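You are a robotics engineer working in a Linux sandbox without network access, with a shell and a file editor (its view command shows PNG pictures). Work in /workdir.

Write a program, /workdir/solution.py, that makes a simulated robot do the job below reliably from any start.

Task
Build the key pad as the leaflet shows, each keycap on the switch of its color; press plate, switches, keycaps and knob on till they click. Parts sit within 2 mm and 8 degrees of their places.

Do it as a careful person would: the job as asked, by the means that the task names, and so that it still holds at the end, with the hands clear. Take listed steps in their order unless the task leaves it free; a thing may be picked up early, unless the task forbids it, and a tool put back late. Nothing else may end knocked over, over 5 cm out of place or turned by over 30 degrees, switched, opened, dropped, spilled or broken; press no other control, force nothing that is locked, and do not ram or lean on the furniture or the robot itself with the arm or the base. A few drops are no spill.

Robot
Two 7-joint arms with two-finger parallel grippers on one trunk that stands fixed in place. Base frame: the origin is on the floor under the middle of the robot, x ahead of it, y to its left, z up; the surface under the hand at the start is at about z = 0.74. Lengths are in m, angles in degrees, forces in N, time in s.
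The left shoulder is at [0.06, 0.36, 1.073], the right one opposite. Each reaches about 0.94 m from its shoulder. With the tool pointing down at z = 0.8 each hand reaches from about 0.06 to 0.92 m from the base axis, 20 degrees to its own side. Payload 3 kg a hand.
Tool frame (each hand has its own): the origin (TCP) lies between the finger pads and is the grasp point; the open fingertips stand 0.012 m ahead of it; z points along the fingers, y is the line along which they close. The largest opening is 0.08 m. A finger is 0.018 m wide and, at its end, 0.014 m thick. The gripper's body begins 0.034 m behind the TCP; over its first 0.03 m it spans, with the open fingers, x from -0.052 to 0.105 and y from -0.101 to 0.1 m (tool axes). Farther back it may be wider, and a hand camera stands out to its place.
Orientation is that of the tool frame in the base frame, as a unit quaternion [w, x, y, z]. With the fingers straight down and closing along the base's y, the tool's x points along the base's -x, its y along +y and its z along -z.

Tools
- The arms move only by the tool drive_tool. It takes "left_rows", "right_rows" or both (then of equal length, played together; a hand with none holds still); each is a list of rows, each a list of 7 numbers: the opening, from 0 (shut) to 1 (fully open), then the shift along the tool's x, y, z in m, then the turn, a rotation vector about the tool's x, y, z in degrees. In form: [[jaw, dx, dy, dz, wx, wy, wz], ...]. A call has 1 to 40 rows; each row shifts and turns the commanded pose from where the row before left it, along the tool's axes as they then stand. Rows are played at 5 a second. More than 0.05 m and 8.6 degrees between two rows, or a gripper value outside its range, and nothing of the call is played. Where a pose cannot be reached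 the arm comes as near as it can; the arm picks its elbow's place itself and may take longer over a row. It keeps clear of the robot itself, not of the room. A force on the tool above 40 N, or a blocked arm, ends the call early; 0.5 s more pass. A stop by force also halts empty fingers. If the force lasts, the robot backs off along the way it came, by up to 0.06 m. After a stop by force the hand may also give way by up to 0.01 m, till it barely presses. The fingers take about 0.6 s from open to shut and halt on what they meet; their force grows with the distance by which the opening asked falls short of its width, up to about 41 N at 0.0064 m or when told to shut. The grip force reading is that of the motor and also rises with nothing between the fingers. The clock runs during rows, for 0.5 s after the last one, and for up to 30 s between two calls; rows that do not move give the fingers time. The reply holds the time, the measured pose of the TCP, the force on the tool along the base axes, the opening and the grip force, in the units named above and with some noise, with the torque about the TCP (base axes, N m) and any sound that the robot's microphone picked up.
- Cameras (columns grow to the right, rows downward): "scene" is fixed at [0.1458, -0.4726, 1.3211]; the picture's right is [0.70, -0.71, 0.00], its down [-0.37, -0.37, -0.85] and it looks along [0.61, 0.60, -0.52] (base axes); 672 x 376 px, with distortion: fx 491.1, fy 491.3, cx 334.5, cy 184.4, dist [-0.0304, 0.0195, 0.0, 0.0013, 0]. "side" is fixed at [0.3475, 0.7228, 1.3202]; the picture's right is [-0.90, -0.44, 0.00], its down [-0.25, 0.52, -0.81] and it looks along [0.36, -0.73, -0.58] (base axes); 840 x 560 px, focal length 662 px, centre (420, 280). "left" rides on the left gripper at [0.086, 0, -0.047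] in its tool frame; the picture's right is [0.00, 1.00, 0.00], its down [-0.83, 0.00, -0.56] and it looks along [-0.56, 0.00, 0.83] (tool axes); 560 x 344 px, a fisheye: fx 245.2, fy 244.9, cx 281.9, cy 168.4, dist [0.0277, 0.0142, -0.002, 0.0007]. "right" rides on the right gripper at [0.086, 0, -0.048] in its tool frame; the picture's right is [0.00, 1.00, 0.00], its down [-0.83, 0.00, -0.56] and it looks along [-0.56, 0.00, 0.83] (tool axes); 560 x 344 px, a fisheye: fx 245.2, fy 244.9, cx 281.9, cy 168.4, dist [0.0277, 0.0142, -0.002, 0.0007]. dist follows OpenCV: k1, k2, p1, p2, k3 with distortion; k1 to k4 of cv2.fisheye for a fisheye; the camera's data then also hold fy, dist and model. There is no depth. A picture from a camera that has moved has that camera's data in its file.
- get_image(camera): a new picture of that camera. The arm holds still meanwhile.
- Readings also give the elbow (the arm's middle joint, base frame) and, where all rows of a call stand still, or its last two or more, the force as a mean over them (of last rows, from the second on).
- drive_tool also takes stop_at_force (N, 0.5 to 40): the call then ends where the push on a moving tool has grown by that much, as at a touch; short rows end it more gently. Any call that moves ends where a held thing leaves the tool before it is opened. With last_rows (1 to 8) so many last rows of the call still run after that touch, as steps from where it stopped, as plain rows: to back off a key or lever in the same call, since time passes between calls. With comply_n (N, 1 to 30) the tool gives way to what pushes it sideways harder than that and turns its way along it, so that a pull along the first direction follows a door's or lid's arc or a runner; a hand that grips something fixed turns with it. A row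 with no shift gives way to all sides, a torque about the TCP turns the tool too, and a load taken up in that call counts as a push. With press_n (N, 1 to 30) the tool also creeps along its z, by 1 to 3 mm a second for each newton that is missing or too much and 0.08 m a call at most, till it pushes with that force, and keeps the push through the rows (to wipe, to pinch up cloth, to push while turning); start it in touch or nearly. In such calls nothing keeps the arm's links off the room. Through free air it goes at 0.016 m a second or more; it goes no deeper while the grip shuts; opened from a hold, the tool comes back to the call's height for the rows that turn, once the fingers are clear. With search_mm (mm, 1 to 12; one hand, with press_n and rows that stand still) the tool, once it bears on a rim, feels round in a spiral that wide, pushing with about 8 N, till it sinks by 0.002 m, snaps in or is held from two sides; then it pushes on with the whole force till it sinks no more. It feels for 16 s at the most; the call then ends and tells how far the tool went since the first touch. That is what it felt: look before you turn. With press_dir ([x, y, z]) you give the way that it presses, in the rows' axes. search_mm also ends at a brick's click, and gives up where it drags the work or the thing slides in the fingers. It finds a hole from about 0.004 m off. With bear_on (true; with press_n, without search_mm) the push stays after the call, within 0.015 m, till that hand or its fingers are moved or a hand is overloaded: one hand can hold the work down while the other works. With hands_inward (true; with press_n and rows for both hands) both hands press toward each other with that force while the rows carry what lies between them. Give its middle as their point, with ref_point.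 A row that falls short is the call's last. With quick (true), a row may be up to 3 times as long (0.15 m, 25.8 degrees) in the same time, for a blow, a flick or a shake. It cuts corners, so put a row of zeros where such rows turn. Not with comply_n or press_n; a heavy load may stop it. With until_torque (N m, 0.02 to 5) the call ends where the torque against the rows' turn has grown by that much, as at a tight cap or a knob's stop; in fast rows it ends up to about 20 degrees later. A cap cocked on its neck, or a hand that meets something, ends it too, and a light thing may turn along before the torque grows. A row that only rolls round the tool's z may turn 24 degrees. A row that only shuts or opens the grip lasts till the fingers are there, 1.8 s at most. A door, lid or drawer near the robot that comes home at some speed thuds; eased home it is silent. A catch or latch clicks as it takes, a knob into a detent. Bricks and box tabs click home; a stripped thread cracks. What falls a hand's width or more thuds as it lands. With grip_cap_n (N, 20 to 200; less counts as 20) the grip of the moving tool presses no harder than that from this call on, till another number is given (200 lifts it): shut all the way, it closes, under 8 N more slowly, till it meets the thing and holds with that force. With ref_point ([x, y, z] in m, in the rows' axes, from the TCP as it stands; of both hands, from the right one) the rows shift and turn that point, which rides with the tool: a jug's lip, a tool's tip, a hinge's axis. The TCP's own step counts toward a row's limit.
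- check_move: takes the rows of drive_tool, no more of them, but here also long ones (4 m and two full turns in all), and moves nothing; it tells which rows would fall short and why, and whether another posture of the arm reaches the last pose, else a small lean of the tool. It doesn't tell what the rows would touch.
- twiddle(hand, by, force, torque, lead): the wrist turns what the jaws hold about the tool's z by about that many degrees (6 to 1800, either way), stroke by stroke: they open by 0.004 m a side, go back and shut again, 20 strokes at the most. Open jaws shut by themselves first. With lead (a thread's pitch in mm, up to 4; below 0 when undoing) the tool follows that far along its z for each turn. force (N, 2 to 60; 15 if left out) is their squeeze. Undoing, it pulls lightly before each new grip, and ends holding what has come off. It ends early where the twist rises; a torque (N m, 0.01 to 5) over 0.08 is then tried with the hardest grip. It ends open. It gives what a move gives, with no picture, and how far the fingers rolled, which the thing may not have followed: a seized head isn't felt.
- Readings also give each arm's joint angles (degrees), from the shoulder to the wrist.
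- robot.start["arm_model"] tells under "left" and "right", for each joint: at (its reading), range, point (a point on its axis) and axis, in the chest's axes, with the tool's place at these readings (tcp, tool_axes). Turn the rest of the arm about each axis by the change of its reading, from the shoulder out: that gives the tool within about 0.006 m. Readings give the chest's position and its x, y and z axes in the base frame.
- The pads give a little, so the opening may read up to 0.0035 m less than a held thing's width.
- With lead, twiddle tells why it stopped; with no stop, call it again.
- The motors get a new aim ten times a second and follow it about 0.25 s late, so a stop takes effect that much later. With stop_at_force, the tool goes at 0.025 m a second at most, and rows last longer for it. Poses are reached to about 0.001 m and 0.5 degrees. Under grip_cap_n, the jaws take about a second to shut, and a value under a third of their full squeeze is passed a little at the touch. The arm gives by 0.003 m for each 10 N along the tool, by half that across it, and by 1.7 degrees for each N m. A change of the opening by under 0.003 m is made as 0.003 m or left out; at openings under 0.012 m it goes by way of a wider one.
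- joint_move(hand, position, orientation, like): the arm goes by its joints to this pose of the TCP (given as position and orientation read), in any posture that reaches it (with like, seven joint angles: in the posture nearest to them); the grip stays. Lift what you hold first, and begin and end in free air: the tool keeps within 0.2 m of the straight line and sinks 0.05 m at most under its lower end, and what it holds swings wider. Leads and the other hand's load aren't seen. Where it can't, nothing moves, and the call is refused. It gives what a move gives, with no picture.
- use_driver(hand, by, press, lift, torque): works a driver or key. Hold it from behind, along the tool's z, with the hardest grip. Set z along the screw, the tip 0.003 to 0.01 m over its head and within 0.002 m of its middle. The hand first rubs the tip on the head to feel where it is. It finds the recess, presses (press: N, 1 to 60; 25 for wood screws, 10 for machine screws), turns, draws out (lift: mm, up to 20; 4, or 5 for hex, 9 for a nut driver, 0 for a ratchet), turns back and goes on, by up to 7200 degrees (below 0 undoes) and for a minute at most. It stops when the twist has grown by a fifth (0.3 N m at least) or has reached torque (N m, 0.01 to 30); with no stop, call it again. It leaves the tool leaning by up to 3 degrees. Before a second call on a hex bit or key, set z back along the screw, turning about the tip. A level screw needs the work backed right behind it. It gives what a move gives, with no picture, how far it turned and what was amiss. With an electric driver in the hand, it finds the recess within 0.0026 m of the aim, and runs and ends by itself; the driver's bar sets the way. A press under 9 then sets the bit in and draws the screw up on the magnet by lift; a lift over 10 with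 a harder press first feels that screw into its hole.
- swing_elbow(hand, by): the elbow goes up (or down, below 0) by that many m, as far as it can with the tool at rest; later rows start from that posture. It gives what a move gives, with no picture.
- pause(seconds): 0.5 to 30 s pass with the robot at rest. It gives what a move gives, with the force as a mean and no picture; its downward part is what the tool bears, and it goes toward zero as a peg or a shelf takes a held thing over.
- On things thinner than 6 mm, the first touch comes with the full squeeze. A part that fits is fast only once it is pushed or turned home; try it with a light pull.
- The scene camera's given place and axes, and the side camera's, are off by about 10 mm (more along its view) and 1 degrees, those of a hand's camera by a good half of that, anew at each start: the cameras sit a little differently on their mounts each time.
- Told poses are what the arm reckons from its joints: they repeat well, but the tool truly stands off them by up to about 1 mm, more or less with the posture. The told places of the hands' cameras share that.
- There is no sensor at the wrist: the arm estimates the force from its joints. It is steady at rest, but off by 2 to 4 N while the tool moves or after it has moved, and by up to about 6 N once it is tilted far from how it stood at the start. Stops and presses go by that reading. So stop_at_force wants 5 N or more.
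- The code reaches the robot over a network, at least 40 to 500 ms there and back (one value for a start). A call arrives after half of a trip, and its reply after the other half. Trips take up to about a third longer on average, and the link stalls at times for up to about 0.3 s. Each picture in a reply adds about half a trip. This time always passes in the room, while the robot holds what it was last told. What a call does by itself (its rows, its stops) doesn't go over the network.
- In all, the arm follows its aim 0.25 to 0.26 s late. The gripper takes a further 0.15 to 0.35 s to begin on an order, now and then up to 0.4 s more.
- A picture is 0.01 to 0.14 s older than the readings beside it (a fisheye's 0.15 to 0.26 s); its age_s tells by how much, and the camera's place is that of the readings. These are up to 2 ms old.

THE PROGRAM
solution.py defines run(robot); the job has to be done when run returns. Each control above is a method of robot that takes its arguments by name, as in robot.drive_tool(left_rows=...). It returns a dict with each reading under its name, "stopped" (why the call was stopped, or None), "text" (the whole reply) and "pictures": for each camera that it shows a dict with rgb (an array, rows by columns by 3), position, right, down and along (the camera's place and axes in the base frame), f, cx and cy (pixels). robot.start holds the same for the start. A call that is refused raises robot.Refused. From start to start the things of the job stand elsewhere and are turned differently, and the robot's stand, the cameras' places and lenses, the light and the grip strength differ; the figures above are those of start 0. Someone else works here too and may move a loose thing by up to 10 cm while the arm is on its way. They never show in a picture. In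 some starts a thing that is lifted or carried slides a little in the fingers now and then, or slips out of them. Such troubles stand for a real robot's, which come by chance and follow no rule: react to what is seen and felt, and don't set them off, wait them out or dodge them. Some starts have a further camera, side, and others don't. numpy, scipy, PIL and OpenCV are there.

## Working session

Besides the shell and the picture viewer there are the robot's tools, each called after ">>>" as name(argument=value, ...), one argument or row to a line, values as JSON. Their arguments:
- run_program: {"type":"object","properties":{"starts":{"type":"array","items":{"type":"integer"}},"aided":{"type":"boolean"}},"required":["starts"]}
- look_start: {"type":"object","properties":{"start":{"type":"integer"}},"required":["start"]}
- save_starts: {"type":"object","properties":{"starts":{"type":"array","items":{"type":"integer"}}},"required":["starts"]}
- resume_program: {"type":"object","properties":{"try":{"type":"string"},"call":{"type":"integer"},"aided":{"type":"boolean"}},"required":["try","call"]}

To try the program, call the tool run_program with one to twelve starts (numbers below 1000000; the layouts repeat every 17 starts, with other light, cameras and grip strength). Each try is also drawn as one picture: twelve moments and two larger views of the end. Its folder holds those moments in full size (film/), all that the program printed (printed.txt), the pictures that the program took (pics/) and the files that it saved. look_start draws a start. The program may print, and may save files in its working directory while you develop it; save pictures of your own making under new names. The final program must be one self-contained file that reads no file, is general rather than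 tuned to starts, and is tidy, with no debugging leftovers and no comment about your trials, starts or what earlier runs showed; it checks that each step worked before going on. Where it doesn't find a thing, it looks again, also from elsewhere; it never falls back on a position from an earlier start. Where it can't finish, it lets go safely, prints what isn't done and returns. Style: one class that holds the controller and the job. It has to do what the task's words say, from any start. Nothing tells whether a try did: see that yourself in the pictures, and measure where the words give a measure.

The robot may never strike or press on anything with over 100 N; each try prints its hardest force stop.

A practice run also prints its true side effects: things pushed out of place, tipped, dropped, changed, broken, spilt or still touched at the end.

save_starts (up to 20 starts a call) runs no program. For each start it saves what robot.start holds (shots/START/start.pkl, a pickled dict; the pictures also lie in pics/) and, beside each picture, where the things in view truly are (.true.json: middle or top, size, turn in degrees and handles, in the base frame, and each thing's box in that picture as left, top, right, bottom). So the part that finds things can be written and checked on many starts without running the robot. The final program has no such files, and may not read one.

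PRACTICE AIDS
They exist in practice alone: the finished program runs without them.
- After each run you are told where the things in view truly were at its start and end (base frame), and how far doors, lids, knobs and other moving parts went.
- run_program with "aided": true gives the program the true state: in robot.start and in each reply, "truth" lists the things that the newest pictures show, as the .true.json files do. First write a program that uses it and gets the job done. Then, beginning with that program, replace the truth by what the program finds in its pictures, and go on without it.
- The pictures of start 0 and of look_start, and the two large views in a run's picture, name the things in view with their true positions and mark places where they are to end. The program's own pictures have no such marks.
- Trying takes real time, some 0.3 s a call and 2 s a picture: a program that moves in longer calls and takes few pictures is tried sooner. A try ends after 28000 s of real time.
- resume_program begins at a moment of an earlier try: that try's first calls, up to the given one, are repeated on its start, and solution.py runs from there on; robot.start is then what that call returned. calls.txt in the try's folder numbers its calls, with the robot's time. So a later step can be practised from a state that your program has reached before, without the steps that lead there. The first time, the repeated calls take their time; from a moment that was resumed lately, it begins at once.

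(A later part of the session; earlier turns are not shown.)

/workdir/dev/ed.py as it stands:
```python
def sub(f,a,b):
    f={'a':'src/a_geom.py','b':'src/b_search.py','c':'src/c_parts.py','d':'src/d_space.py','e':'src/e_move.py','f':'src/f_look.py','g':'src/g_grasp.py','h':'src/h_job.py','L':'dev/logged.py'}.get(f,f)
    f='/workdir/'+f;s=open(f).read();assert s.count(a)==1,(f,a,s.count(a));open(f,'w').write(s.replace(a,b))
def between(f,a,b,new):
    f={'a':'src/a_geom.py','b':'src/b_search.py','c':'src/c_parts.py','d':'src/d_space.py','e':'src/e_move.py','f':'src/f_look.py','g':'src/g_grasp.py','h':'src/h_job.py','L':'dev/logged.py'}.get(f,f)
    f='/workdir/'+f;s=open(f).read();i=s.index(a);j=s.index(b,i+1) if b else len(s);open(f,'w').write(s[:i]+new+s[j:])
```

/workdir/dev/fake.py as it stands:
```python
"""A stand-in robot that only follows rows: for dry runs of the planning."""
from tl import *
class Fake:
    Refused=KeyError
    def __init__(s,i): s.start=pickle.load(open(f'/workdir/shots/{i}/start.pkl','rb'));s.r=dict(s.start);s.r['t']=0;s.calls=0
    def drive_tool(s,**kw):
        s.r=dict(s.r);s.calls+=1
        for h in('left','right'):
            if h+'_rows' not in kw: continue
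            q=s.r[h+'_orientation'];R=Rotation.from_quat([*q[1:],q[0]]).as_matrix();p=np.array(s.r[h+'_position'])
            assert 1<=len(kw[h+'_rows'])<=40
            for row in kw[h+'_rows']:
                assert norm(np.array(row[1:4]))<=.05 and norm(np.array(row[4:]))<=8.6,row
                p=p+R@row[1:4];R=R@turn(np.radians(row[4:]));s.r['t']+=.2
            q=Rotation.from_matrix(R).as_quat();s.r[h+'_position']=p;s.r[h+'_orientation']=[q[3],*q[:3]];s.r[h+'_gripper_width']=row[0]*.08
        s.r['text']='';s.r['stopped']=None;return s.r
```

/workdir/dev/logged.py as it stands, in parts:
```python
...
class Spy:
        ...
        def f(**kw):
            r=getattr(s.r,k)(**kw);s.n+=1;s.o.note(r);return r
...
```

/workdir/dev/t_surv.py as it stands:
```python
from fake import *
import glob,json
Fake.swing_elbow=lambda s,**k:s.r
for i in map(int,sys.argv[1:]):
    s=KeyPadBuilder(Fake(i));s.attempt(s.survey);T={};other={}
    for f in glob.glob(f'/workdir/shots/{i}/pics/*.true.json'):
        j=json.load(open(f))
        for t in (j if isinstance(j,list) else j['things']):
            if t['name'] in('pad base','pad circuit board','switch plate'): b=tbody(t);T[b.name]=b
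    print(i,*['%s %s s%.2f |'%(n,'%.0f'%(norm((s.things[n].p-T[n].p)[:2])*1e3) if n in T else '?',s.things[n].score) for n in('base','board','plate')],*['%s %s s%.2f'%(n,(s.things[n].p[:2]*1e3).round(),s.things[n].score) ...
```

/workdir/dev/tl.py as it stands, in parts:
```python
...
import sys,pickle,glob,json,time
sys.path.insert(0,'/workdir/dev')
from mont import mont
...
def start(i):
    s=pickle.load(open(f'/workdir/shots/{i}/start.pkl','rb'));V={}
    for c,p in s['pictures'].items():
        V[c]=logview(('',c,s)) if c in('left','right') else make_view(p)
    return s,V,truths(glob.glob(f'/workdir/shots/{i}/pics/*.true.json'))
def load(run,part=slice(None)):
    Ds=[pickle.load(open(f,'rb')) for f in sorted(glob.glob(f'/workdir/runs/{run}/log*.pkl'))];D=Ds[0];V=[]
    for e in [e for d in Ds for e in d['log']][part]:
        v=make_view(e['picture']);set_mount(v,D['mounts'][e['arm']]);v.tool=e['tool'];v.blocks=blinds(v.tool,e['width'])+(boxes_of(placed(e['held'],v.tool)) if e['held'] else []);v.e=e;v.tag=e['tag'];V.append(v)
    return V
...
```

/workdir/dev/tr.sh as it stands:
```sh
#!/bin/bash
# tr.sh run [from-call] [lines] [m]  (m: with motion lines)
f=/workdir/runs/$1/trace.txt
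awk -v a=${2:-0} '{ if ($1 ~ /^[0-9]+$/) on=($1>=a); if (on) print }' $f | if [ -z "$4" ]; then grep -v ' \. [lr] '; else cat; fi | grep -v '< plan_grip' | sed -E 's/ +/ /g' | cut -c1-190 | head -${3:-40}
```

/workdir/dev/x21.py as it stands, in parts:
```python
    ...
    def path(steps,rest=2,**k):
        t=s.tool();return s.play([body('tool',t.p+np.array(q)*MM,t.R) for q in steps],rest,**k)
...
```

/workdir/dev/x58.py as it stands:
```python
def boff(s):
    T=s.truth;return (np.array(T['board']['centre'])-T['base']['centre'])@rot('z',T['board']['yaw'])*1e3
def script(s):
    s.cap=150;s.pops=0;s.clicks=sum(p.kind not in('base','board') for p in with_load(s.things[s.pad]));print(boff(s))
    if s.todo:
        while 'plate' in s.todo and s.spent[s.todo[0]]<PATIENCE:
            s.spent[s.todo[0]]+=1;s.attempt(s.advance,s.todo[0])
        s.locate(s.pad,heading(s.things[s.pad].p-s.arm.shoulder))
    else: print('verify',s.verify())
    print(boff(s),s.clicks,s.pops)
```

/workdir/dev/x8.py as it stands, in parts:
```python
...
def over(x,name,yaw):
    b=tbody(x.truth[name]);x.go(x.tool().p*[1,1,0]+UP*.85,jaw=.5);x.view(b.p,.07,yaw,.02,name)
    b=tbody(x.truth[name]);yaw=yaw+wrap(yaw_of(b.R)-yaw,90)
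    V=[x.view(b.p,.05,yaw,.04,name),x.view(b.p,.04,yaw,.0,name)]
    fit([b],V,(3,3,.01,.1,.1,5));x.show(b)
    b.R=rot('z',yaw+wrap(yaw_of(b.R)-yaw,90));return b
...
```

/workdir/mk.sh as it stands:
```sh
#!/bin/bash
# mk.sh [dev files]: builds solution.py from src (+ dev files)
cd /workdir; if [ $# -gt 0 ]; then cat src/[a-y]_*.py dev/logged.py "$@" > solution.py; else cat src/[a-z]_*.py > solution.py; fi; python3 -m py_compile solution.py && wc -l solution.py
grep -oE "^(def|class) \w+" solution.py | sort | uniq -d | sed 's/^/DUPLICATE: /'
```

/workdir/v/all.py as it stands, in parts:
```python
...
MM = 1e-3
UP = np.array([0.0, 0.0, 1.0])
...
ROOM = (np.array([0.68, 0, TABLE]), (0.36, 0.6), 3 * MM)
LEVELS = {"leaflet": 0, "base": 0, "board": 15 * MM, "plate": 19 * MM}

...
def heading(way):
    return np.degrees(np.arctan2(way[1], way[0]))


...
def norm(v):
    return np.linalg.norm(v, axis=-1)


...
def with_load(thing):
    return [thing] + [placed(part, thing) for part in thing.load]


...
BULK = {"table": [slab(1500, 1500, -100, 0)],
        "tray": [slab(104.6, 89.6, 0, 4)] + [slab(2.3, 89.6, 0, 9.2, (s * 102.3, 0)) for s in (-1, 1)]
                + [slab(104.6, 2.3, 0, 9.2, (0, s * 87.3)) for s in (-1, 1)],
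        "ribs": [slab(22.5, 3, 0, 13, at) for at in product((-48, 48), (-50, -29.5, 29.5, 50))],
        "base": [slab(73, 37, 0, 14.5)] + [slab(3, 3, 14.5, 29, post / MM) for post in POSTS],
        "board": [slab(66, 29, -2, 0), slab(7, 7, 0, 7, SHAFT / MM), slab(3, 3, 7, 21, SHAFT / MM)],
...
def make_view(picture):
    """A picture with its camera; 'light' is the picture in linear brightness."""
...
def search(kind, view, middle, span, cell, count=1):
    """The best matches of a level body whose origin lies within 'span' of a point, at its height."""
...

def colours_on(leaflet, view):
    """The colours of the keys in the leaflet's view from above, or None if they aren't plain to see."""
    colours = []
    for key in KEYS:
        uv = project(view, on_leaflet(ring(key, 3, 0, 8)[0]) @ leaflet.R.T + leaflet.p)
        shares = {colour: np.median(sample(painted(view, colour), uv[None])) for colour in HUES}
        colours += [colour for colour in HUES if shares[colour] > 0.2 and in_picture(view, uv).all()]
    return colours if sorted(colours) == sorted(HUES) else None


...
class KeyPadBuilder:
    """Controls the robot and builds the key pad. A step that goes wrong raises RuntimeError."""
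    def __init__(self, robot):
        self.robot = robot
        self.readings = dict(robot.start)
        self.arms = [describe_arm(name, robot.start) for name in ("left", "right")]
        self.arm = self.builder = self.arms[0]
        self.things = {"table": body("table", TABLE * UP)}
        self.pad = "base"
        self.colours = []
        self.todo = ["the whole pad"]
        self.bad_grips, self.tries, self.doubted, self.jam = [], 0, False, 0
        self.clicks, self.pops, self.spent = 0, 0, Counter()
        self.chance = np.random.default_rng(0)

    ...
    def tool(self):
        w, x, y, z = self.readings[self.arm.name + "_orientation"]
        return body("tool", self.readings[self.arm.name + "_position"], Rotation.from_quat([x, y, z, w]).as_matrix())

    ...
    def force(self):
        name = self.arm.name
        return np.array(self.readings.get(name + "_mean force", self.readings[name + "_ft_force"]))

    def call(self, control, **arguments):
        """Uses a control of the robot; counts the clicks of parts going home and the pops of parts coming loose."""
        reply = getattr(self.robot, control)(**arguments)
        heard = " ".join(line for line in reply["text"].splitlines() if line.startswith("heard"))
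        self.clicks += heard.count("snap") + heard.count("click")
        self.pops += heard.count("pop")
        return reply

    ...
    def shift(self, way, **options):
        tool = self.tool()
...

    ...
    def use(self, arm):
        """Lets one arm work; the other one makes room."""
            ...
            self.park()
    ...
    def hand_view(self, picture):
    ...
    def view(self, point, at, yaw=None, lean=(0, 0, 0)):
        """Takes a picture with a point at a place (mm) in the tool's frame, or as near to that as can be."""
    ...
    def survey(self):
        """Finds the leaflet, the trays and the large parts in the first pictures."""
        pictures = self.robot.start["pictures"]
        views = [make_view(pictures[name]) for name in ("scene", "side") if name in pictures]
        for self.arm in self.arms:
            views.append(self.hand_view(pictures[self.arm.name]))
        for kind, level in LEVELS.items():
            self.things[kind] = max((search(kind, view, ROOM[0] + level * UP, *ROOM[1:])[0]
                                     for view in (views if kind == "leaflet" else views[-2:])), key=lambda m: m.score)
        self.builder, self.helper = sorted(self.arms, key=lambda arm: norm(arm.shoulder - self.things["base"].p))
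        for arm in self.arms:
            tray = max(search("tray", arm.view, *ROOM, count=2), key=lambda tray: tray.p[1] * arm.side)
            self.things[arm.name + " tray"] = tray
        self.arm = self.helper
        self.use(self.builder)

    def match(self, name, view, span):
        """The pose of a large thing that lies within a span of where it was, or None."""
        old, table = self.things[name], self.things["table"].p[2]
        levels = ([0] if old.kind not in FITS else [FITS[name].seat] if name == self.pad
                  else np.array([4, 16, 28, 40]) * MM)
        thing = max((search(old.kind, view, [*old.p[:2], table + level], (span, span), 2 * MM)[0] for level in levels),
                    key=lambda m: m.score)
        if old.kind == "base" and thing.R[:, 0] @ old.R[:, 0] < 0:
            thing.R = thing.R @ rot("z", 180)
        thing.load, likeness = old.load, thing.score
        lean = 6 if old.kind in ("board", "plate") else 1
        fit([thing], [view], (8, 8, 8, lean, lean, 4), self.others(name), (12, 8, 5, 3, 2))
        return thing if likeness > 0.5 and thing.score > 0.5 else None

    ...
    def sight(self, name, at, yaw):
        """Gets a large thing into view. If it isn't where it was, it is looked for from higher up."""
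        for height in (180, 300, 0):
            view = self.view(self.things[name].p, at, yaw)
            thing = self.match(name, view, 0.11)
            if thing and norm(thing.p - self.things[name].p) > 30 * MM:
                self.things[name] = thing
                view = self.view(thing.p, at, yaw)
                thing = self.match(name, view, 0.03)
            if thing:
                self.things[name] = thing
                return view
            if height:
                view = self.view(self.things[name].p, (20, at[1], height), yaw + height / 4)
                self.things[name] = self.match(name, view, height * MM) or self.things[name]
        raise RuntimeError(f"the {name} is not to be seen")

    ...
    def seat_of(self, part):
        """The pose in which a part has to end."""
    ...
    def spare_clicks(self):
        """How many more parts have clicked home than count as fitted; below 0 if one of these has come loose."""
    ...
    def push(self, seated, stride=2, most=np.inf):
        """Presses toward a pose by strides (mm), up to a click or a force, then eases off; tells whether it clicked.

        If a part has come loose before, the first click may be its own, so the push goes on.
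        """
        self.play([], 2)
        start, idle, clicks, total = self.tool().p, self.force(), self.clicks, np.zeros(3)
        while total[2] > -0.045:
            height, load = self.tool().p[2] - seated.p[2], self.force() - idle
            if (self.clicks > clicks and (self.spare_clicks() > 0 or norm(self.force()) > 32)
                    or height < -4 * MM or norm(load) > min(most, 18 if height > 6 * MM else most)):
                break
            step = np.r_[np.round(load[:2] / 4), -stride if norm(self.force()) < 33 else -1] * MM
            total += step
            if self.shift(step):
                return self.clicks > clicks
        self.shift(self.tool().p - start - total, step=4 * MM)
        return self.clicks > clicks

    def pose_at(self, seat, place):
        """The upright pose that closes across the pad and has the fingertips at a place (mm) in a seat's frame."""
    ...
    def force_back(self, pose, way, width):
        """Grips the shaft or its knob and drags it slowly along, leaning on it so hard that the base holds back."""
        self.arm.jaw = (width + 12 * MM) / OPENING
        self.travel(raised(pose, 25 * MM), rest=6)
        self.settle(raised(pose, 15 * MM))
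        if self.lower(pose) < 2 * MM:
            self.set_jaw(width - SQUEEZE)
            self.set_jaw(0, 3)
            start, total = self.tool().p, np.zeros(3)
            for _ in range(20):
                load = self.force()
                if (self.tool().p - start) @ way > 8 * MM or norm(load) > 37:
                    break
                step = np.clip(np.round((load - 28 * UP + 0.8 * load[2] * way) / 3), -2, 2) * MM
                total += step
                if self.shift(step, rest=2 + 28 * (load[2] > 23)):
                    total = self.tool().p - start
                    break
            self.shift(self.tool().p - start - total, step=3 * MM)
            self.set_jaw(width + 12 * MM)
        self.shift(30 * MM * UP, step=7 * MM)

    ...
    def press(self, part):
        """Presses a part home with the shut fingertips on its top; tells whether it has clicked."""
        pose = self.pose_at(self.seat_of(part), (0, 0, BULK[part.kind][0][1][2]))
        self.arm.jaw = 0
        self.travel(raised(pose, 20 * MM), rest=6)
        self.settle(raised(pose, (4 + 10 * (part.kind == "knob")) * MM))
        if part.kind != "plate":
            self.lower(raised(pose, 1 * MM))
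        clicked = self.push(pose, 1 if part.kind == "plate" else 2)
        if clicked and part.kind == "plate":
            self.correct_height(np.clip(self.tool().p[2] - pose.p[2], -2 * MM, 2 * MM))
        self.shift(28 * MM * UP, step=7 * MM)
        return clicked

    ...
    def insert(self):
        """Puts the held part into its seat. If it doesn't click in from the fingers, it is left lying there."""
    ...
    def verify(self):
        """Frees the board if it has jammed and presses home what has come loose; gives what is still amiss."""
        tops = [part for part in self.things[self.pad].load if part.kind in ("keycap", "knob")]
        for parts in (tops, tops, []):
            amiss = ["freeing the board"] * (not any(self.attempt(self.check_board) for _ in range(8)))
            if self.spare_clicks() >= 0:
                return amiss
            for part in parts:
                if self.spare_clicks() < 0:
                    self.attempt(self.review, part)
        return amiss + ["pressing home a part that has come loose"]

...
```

```bash
cd /workdir; cat > v/e1.py <<'E'
import sys; sys.path.insert(0,'/workdir/dev')
from ed import *
sub('a','''LEVELS = {"leaflet": 0, "base": 0, "board": 15 * MM, "plate": 19 * MM}''','''LEVELS = {"leaflet": 0, "tray": 0, "base": 0, "board": 15 * MM, "plate": 19 * MM}''')
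sub('b','''def colours_on(''','''def search_room(kind, views):
    """Where on the table bodies of a kind may be; first where most views agree, as a hand's camera has it."""
    found = [(match, 1 if view.fisheye or kind == "leaflet" else 0.5) for view in views
             for match in search(kind, view, ROOM[0] + LEVELS[kind] * UP, *ROOM[1:], count=1 + (kind == "tray"))]
    merits = [trust * match.score + sum(other.score ** 2 for other, _ in found if norm(other.p - match.p) < 0.08)
              for match, trust in found]
    return [found[i][0] for i in np.argsort(merits)[::-1]]


def colours_on(''')
between('f','''        views = [make_view(pictures[name]) for name in ("scene", "side")''','''    def match(''','''        views = [make_view(pictures[name]) for name in self.fixed_cameras]
        for self.arm in self.arms:
            views.append(self.hand_view(pictures[self.arm.name]))
        for kind in ("leaflet", "base", "board", "plate"):
            self.things[kind] = search_room(kind, views)[0]
        first, *rest = search_room("tray", views)
        second = next(tray for tray in rest if norm(tray.p - first.p) > 0.12)
        self.things["right tray"], self.things["left tray"] = sorted((first, second), key=lambda tray: tray.p[1])
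        self.builder, self.helper = sorted(self.arms, key=lambda arm: norm(arm.shoulder - self.things["base"].p))
        self.arm = self.helper
        self.use(self.builder)

    def survey_again(self, name):
        """Looks all over the table for a large thing that has been lost, with every camera that shows it."""
        thing, views = self.things[name], []
        for aside in (0, 0.35):
            place = ROOM[0] + [0, aside * self.arm.side + self.chance.uniform(-0.08, 0.08), 0]
            views.append(self.view(place, (20, 0, 250), heading(place - self.arm.shoulder)))
        views += [make_view(self.call("get_image", camera=camera)["pictures"][camera]) for camera in self.fixed_cameras]
        taken = [other for other in self.things.values() if other.kind == thing.kind and other is not thing]
        thing.p[:2] = next((match for match in search_room(thing.kind, views)
                            if all(norm(match.p - other.p) > 0.12 for other in taken)), thing).p[:2]

''')
sub('f','''it is looked for from higher up."""''','''it is looked for from higher up, then all over."""''')
sub('f','''        raise RuntimeError(f"the {name} is not to be seen")''','''        self.survey_again(name)
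        raise RuntimeError(f"the {name} is not where it was")''')
sub('e','''        self.arm = self.builder = self.arms[0]
''','''        self.arm, self.builder, self.helper = self.arms[0], *self.arms
        self.fixed_cameras = [name for name in ("scene", "side") if name in robot.start["pictures"]]
''')
E
python3 v/e1.py; ./mk.sh; awk 'length>120{print FILENAME":"FNR": "$0}' src/*.py; cd dev; (python3 t_surv.py 43 1000 1001 1002 1003 1004 1005 1006 1007 1008 0 1 2 3 4 5 6 7 > ../v/s1.txt 2>&1 &) ; python3 t_surv.py 1009 1010 1011 1012 1013 1014 1015 1016 1017 1018 8 9 10 11 12 13 14 15 16; sleep 8; cat ../v/s1.txt
```

```text
2020 solution.py
1009 base 9 s0.92 | board 4 s0.89 | plate 7 s1.00 | leaflet [554. -60.] s0.98 left tray [701.  93.] s0.96 right tray [ 707. -318.] s0.98
1010 base 4 s0.89 | board 11 s0.51 | plate 13 s0.99 | leaflet [ 545. -186.] s0.94 left tray [716.  42.] s0.85 right tray [ 719. -372.] s0.81
1011 base 7 s0.97 | board 11 s0.87 | plate 16 s1.00 | leaflet [ 482. -159.] s0.97 left tray [665.  45.] s0.98 right tray [ 641. -357.] s0.97
1012 base 16 s0.94 | board 13 s0.60 | plate 14 s0.96 | leaflet [ 584. -138.] s0.90 left tray [707.   0.] s0.89 right tray [ 713. -402.] s0.77
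1013 base 11 s0.96 | board 7 s0.90 | plate 6 s1.00 | leaflet [557. -51.] s0.97 left tray [698.  87.] s0.94 right tray [ 701. -312.] s0.91
1014 base 16 s0.96 | board 8 s0.72 | plate 15 s0.98 | leaflet [575. -75.] s0.95 left tray [701.  93.] s0.94 right tray [ 701. -288.] s0.63
1015 base 9 s0.89 | board 7 s0.89 | plate 6 s1.00 | leaflet [ 566. -102.] s0.96 left tray [710.  90.] s0.94 right tray [ 704. -309.] s0.94
1016 base 15 s0.98 | board 10 s0.56 | plate 14 s1.00 | leaflet [ 548. -195.] s0.98 left tray [695. -15.] s0.95 right tray [ 698. -414.] s0.87
1017 base 6 s0.95 | board 2 s0.64 | plate 3 s0.99 | leaflet [ 506. -156.] s0.98 left tray [662.  96.] s0.86 right tray [ 659. -312.] s0.96
1018 base 6 s0.77 | board 3 s0.49 | plate 8 s0.99 | leaflet [842.  66.] s0.98 left tray [683. 312.] s0.93 right tray [677. -96.] s0.84
8 base 5 s0.97 | board 7 s0.95 | plate 11 s1.00 | leaflet [ 494. -180.] s0.97 left tray [665.  45.] s0.96 right tray [ 647. -363.] s0.97
9 base 16 s0.93 | board 9 s0.82 | plate 12 s1.00 | leaflet [ 593. -141.] s0.96 left tray [698.  -6.] s0.94 right tray [ 701. -414.] s0.90
10 base 0 s0.96 | board 7 s0.82 | plate 7 s1.00 | leaflet [584. -54.] s0.99 left tray [710.  87.] s0.92 right tray [ 713. -312.] s0.88
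11 base 6 s0.95 | board 14 s0.77 | plate 10 s1.00 | leaflet [569. -96.] s0.98 left tray [707.  90.] s0.96 right tray [ 698. -303.] s0.96
12 base 8 s0.93 | board 2 s0.82 | plate 1 s1.00 | leaflet [554. -90.] s0.94 left tray [716.  93.] s0.91 right tray [ 707. -306.] s0.91
13 base 7 s0.95 | board 2 s0.82 | plate 3 s0.99 | leaflet [ 521. -192.] s0.98 left tray [710.  -3.] s0.85 right tray [ 710. -417.] s0.84
14 base 6 s0.93 | board 3 s0.78 | plate 4 s1.00 | leaflet [ 506. -153.] s0.97 left tray [656.  84.] s0.85 right tray [ 656. -315.] s0.97
15 base 9 s0.92 | board 15 s0.61 | plate 9 s0.99 | leaflet [842.  63.] s0.99 left tray [692. 324.] s0.91 right tray [ 686. -105.] s0.86
16 base 25 s0.89 | board 5 s0.92 | plate 6 s1.00 | leaflet [ 491. -186.] s0.97 left tray [656.  57.] s0.85 right tray [ 659. -372.] s0.87
43 base 8 s0.95 | board 20 s0.97 | plate 2 s0.96 | leaflet [ 590. -132.] s0.95 left tray [710.  -3.] s0.90 right tray [ 713. -411.] s0.67
1000 base 5 s0.93 | board 4 s0.81 | plate 3 s0.99 | leaflet [ 509. -156.] s0.98 left tray [650.  93.] s0.82 right tray [ 656. -318.] s0.94
1001 base 7 s0.97 | board 7 s0.54 | plate 6 s0.99 | leaflet [857.  78.] s0.96 left tray [689. 309.] s0.93 right tray [ 680. -102.] s0.85
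1002 base 13 s0.95 | board 4 s0.74 | plate 5 s1.00 | leaflet [ 488. -168.] s0.95 left tray [656.  48.] s0.84 right tray [ 653. -366.] s0.85
1003 base 8 s0.95 | board 9 s0.87 | plate 9 s0.99 | leaflet [842. 159.] s0.97 left tray [689. 309.] s0.96 right tray [698. -96.] s0.77
1004 base 4 s0.95 | board 1 s0.78 | plate 3 s1.00 | leaflet [ 578. -123.] s0.96 left tray [713.  90.] s0.89 right tray [ 701. -330.] s0.87
1005 base 24 s0.89 | board 3 s0.77 | plate 3 s0.99 | leaflet [848.  63.] s0.95 left tray [683. 327.] s0.94 right tray [ 695. -105.] s0.89
1006 base 10 s0.91 | board 5 s0.87 | plate 8 s1.00 | leaflet [842.  63.] s0.93 left tray [689. 312.] s0.93 right tray [ 686. -102.] s0.71
1007 base 9 s0.97 | board 5 s0.94 | plate 7 s0.99 | leaflet [ 494. -153.] s0.99 left tray [656.  -9.] s0.91 right tray [ 653. -405.] s0.95
1008 base 4 s0.92 | board 7 s0.75 | plate 11 s1.00 | leaflet [506. -93.] s0.93 left tray [659. 141.] s0.91 right tray [ 659. -258.] s0.89
0 base 13 s0.95 | board 6 s0.62 | plate 6 s1.00 | leaflet [827. 150.] s0.96 left tray [683. 312.] s0.96 right tray [ 683. -102.] s0.94
1 base 6 s0.96 | board 11 s0.67 | plate 9 s1.00 | leaflet [ 569. -114.] s0.98 left tray [707.  96.] s0.92 right tray [ 698. -318.] s0.89
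2 base 15 s0.87 | board 10 s0.77 | plate 7 s1.00 | leaflet [860.  66.] s0.98 left tray [692. 330.] s0.91 right tray [698. -90.] s0.86
3 base 11 s0.95 | board 5 s0.55 | plate 4 s1.00 | leaflet [830.  36.] s0.96 left tray [698. 315.] s0.95 right tray [686. -93.] s0.80
4 base 5 s0.96 | board 4 s0.99 | plate 4 s0.99 | leaflet [ 485. -141.] s0.98 left tray [662.  -3.] s0.92 right tray [ 662. -408.] s0.93
5 base 12 s0.93 | board 9 s0.72 | plate 11 s0.99 | leaflet [482. -90.] s0.99 left tray [656. 153.] s0.88 right tray [ 650. -261.] s0.86
6 base 7 s0.86 | board 5 s0.93 | plate 2 s1.00 | leaflet [551. -84.] s0.96 left tray [707.  87.] s0.91 right tray [ 710. -324.] s0.98
7 base 11 s0.97 | board 4 s0.64 | plate 4 s1.00 | leaflet [ 527. -192.] s0.97 left tray [707.  45.] s0.94 right tray [ 707. -363.] s0.88
```

```bash
cd /workdir; dev/tr.sh 084_start41 1225 18 m;  dev/tr.sh 084_start41 1146 20 m; dev/tr.sh 084_start41 1399 32 m; dev/tr.sh 084_start46 1400 22 m; cd dev; cat > t_surv4.py <<'E'
exec(open('t_surv.py').read().replace("s=KeyPadBuilder(Fake(i))","f=Fake(i);print('side' in f.start['pictures'],end=' ');f.start['pictures'].pop('side',0);s=KeyPadBuilder(f)"))
E
nohup python3 t_surv4.py 43 1000 1001 1002 1003 1004 1005 1006 1007 1008 0 1 2 3 4 5 6 7 1009 1010 1011 1012 1013 1014 1015 1016 1017 1018 8 9 10 11 12 13 14 15 16 > ../v/s2.txt 2>&1 &
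```

```text
1225 167 2585 . r 2 [ 631.9 -120.7 793.8] F [-3.7 -0.7 -3. ] w0.0 
1225 167 2585 > push [<tool [ 632.94 -120.31 793. ] y151.3 t180.0 s0.00>, 2]
1226 167 2586 . r 0 [ 631.9 -120.7 793.8] F [-3.8 -0.9 -3. ] w0.0 
1227 167 2587 . r 1 [ 632.1 -120.7 793.4] F [-5.4 -1.3 0.7] w0.0 
1228 167 2588 . r 1 [ 632.2 -120.6 793.4] F [-6.5 -1.8 3.3] w0.0 
1229 167 2590 . r 1 [ 632.2 -120.6 793.3] F [-4.7 -1.5 6.2] w0.0 
1230 167 2591 . r 1 [ 632.2 -120.6 793.3] F [-5.8 -2.1 10.2] w0.0 
1231 167 2592 . r 1 [ 632.3 -120.5 793.3] F [-7.8 -2.9 14.6] w0.0 
1232 167 2594 . r 1 [ 632.4 -120.7 793.2] F [-7.8 -2. 17.8] w0.0 
1233 167 2595 . r 1 [ 632.5 -120.7 793.2] F [-5.9 -1.2 21.4] w0.0 ['heard: snap'] 
1234 167 2596 . r 1 [ 632.5 -120.6 793.2] F [-5. -2.1 24.9] w0.0 
1235 167 2598 . r 1 [ 632.5 -120.5 793.1] F [-6.6 -2.9 29. ] w0.0 
1236 167 2599 . r 1 [ 632.3 -120.6 793.1] F [-3.2 -0.7 31.1] w0.0 ['heard: pop'] 
1237 167 2601 . r 1 [ 632.3 -120.6 793. ] F [-4.4 -1.2 35.1] w0.0 
1238 167 2603 . r 6 [ 632.4 -121.1 793.5] F [-2.8 0.8 -1.2] w0.0 
1238 167 2603 < push True (0.1s)
1239 167 2605 . r 5 [ 632.1 -120.4 821.1] F [-1.8 0.2 -0.4] w0.0 
1239 167 2605 < press True (0.1s)
1146 161 2464 . r 2 [647. -93.9 795.4] F [-2.2 -0.5 -1.5] w0.0 
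1146 161 2464 > push [<tool [647.2 -94.3 794.49] y151.4 t180.0 s0.00>, 2]
1147 161 2465 . r 0 [647. -93.9 795.4] F [-2.1 -0.5 -1.4] w0.0 
1148 161 2466 . r 1 [647.2 -93.6 794.5] F [-2.2 -0.3 1.2] w0.0 
1149 161 2468 . r 1 [647.2 -93.7 794.4] F [-2.6 0.3 4.1] w0.0 
1150 161 2469 . r 1 [647.3 -93.5 793.9] F [-4.2 -0.1 7.7] w0.0 
1151 161 2470 . r 1 [647.2 -93.4 793.7] F [-3.4 -1.3 9.4] w0.0 
1152 161 2472 . r 1 [647.2 -93.4 793.6] F [-5.1 -2.3 13.8] w0.0 
1153 161 2473 . r 1 [647.2 -93.4 793.6] F [-3.5 -2. 16.7] w0.0 
1154 161 2474 . r 1 [647.2 -93.3 793.5] F [-4.8 -2.7 20.6] w0.0 
1155 161 2476 . r 1 [647.4 -93.3 793.5] F [-4.7 -1.8 23.8] w0.0 
1156 161 2477 . r 1 [647.3 -93.3 793.5] F [-2.7 -1.1 27. ] w0.0 
1157 161 2478 . r 1 [647.3 -93.3 793.4] F [-4.1 -1.8 30.9] w0.0 
1158 161 2480 . r 1 [647.4 -93.2 793.4] F [-5.9 -2.7 34.8] w0.0 
1159 161 2481 . r 1 [647.4 -93.2 793.4] F [-5.2 -1.4 36.4] w0.0 
1160 161 2482 . r 1 [646.9 -93.5 793.1] F [-2.4 -0.4 35.3] w0.0 
1161 161 2484 . r 1 [646.8 -93.6 793. ] F [-2. -0.2 37.2] w0.0 
1162 161 2485 . r 1 [647.9 -93.9 793.5] F [-2.6 0. 2.7] w0.1 stopped in row 2 (right hand): the force on the tool passed 
1162 161 2485 < push False (0.1s)
1163 161 2487 . r 5 [647.1 -93.8 820.6] F [-1.6 0.2 -2.3] w0.0 
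1399 181 2849 . r 5 [ 694.6 -118.6 820.1] F [-1.1 0.7 -2.3] w0.0 
1399 181 2849 < press False (0.1s)
1399 181 2849 > review [<green keycap [-39. -15. 6.6] y-0.0 t0.0 s0.00>]
1399 181 2849 > locate [plate, 20.87]
1400 181 2852 . r 10 [ 697.4 -154.7 879.3] F [-2.3 -0. -1.8] w0.0 
1401 181 2854 . r 2 [ 697.9 -154.5 849.7] F [-1.2 0.2 -2.5] w0.0 
1402 182 2854 < match plate <plate [ 675.84 -125.21 764.46] y-28.8 t0.1 s0.86> (0.2s)
1403 182 2857 . r 4 [672. -88.6 849.5] F [-2.4 0.4 -1.3] w0.0 
1404 183 2857 < track plate True <plate [ 675.89 -125. 764.09] y-28.8 t0.1 s0.81> (0.2s)
1404 183 2857 < locate <plate [ 675.89 -125. 764.09] y-28.8 t0.1 s0.81> (0.5s)
1404 183 2857 > press [<green keycap [-39. -15. 6.6] y-0.0 t0.0 s0.00>]
1405 183 2860 . r 10 [ 635.2 -119.9 842.7] F [-2.4 1.3 -1.3] w0.0 
1406 183 2862 . r 2 [ 634.1 -119.1 812.6] F [-2.2 -0.3 -0.2] w0.0 
1407 183 2864 . r 4 [ 634.1 -118.9 796.5] F [-1.2 -0. -0.4] w0.0 
1408 183 2866 . r 2 [ 634. -119.1 794.1] F [-1.6 -0.1 -0.7] w0.0 
1408 183 2866 > push [<tool [ 634.51 -119.34 792.95] y151.2 t180.0 s0.00>, 2]
1409 183 2867 . r 0 [ 634.1 -119.1 794.1] F [-1.6 -0.1 -0.7] w0.0 
1410 183 2868 . r 1 [ 634.3 -119. 793.4] F [-2.4 -0.3 1.7] w0.1 
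1411 183 2870 . r 1 [ 634.4 -119. 793.4] F [-4. -1.1 5.3] w0.1 
1412 183 2871 . r 1 [ 634.3 -119. 793.4] F [-2.5 -0.6 8.2] w0.1 
1413 183 2872 . r 1 [ 634.4 -118.9 793.3] F [-4. -1.3 12.2] w0.1 
1414 183 2874 . r 1 [ 634.4 -118.9 793.3] F [-4. -2.7 16. ] w0.1 
1415 183 2875 . r 1 [ 634.3 -119. 793.2] F [-2.3 -0.1 18.8] w0.1 
1416 183 2876 . r 1 [ 634.3 -119. 793.2] F [-3.8 -0.6 22.8] w0.1 
1417 183 2878 . r 1 [ 634.3 -118.9 793.1] F [-3.3 -1.8 26.4] w0.1 
1418 183 2879 . r 1 [ 634.3 -118.9 793.1] F [-5. -2.5 30.5] w0.1 
1419 183 2880 . r 1 [ 634.3 -119. 793.1] F [-1.8 0.1 33.1] w0.1 
1420 183 2882 . r 1 [ 634.3 -118.9 793.1] F [-1.9 0.1 35.1] w0.1 
1421 183 2883 . r 1 [ 634.3 -118.9 793. ] F [-2.6 -0.2 37.2] w0.1 
1422 183 2884 . r 1 [ 635.2 -119.7 793.4] F [-4. -0.8 40. ] w0.0 stopped in row 3 (right hand): the force on the tool passed 
1422 183 2884 < push False (0.0s)
1423 183 2886 . r 5 [ 634.9 -118.9 820.4] F [-1.6 0.2 -0.4] w0.0 
1400 180 2782 . r 2 [746.8 -99.7 794.3] F [ 0. -0.6 0.2] w0.0 
1400 180 2782 > push [<tool [746.95 -99.51 793.22] y-169.1 t180.0 s0.00>, 2]
1401 180 2783 . r 0 [746.9 -99.7 794.4] F [-0. -0.6 0.2] w0.0 
1402 180 2784 . r 1 [747.2 -99.5 793.9] F [-0.2 -0.6 3. ] w0.0 
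1403 180 2785 . r 1 [747.3 -99.5 793.8] F [-1.7 -1.1 5.7] w0.0 
1404 180 2787 . r 1 [747.6 -99.2 793.7] F [-3.7 -1.8 9.2] w0.0 
1405 180 2788 . r 1 [747.5 -99.2 793.7] F [-2.3 -2.3 11.8] w0.0 
1406 180 2789 . r 1 [747.5 -99.2 793.6] F [-0.4 -1.5 14.5] w0.0 
1407 180 2790 . r 1 [747.5 -99.2 793.5] F [-2.1 -1.9 18.1] w0.0 
1408 180 2791 . r 1 [747.7 -99.4 793.5] F [-2. -1.6 20.8] w0.0 ['heard: snap'] 
1409 180 2792 . r 1 [747.5 -99.9 792.5] F [-2.6 -3.2 22.5] w0.0 ['heard: snap'] 
1410 180 2793 . r 1 [ 747.5 -100. 792.5] F [-2.5 -1.1 25.2] w0.0 
1411 180 2795 . r 1 [ 747.3 -100. 792.5] F [-0.6 -1.4 27.8] w0.0 
1412 180 2796 . r 1 [ 747.4 -100. 792.4] F [-1.6 -1.6 31.1] w0.0 
1413 180 2797 . r 1 [747.4 -99.9 792.4] F [-3.4 -2.4 34.7] w0.0 
1414 180 2799 . r 6 [747.6 -99.8 792.8] F [-0.5 -0.3 1.5] w0.0 
1414 180 2799 < push True (0.0s)
1415 180 2801 . r 5 [747.4 -99.9 820.4] F [-1. 0.3 0.1] w0.0 
1415 180 2801 < press True (0.1s)
1415 180 2801 ! verify KeyError('repeats')
```

```bash
cd /workdir; cat > v/e1.py <<'E'
import sys; sys.path.insert(0,'/workdir/dev')
from ed import *
sub('g','''                if self.shift(step, rest=2 + 28 * (load[2] > 23)):
                    total = self.tool().p - start
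                    break
''','''                if self.shift(step):
                    total = self.tool().p - start
                    break
                if self.force()[2] > 25:
                    self.readings = self.call("pause", seconds=25)
''')
sub('g','''            if (self.clicks > clicks and (self.spare_clicks() > 0 or norm(self.force()) > 32)''','''            if (self.clicks > clicks and (self.spare_clicks() >= bool(self.todo) or norm(self.force()) > 32)''')
sub('g','''        pose = self.pose_at(self.seat_of(part), (0, 0, BULK[part.kind][0][1][2]))
''','''        # Once the keys are on, the plate is bare only at its end.
        along = -60 if part.kind == "plate" and not self.todo else 0
        pose = self.pose_at(self.seat_of(part), (along, 0, BULK[part.kind][0][1][2]))
''')
sub('h','''        tops = [part for part in self.things[self.pad].load if part.kind in ("keycap", "knob")]
''','''        tops = [part for part in with_load(self.things[self.pad])[::-1] if part.kind in ("plate", "keycap", "knob")]
''')
E
python3 v/e1.py; cat v/s2.txt | cut -c1-150; python3 dev/mkres.py 077_start20 60 dev/x58.py
```

```text
True 43 base 8 s0.95 | board 41 s0.33 | plate 2 s0.96 | leaflet [ 602. -141.] s0.95 left tray [710.  -3.] s0.90 right tray [ 713. -411.] s0.67
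True 1000 base 5 s0.93 | board 4 s0.81 | plate 3 s0.99 | leaflet [ 497. -156.] s0.90 left tray [650.  93.] s0.82 right tray [ 656. -318.] s0.94
True 1001 base 7 s0.97 | board 7 s0.54 | plate 6 s0.99 | leaflet [839.  87.] s0.86 left tray [689. 309.] s0.93 right tray [ 680. -102.] s0.85
True 1002 base 13 s0.95 | board 4 s0.74 | plate 5 s1.00 | leaflet [ 509. -186.] s0.86 left tray [656.  48.] s0.84 right tray [ 653. -366.] s0.85
True 1003 base 8 s0.95 | board 9 s0.87 | plate 9 s0.99 | leaflet [857. 141.] s0.92 left tray [689. 309.] s0.96 right tray [698. -96.] s0.77
True 1004 base 4 s0.95 | board 1 s0.78 | plate 3 s1.00 | leaflet [ 569. -117.] s0.96 left tray [713.  90.] s0.89 right tray [ 701. -330.] s0.87
True 1005 base 24 s0.89 | board 3 s0.77 | plate 3 s0.99 | leaflet [857.  54.] s0.90 left tray [683. 327.] s0.94 right tray [ 695. -105.] s0.89
True 1006 base 10 s0.91 | board 5 s0.87 | plate 8 s1.00 | leaflet [842.  63.] s0.93 left tray [689. 312.] s0.93 right tray [ 686. -102.] s0.71
True 1007 base 9 s0.97 | board 5 s0.94 | plate 7 s0.99 | leaflet [ 506. -159.] s0.95 left tray [656.  -9.] s0.91 right tray [ 653. -405.] s0.95
True 1008 base 4 s0.92 | board 7 s0.75 | plate 11 s1.00 | leaflet [506. -93.] s0.93 left tray [659. 141.] s0.91 right tray [ 659. -258.] s0.89
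True 0 base 13 s0.95 | board 6 s0.62 | plate 6 s1.00 | leaflet [827. 150.] s0.96 left tray [683. 312.] s0.96 right tray [ 683. -102.] s0.94
True 1 base 6 s0.96 | board 11 s0.67 | plate 9 s1.00 | leaflet [ 578. -108.] s0.95 left tray [707.  96.] s0.92 right tray [ 698. -318.] s0.89
2127 solution.py
call 322 t 623.9 locate
```

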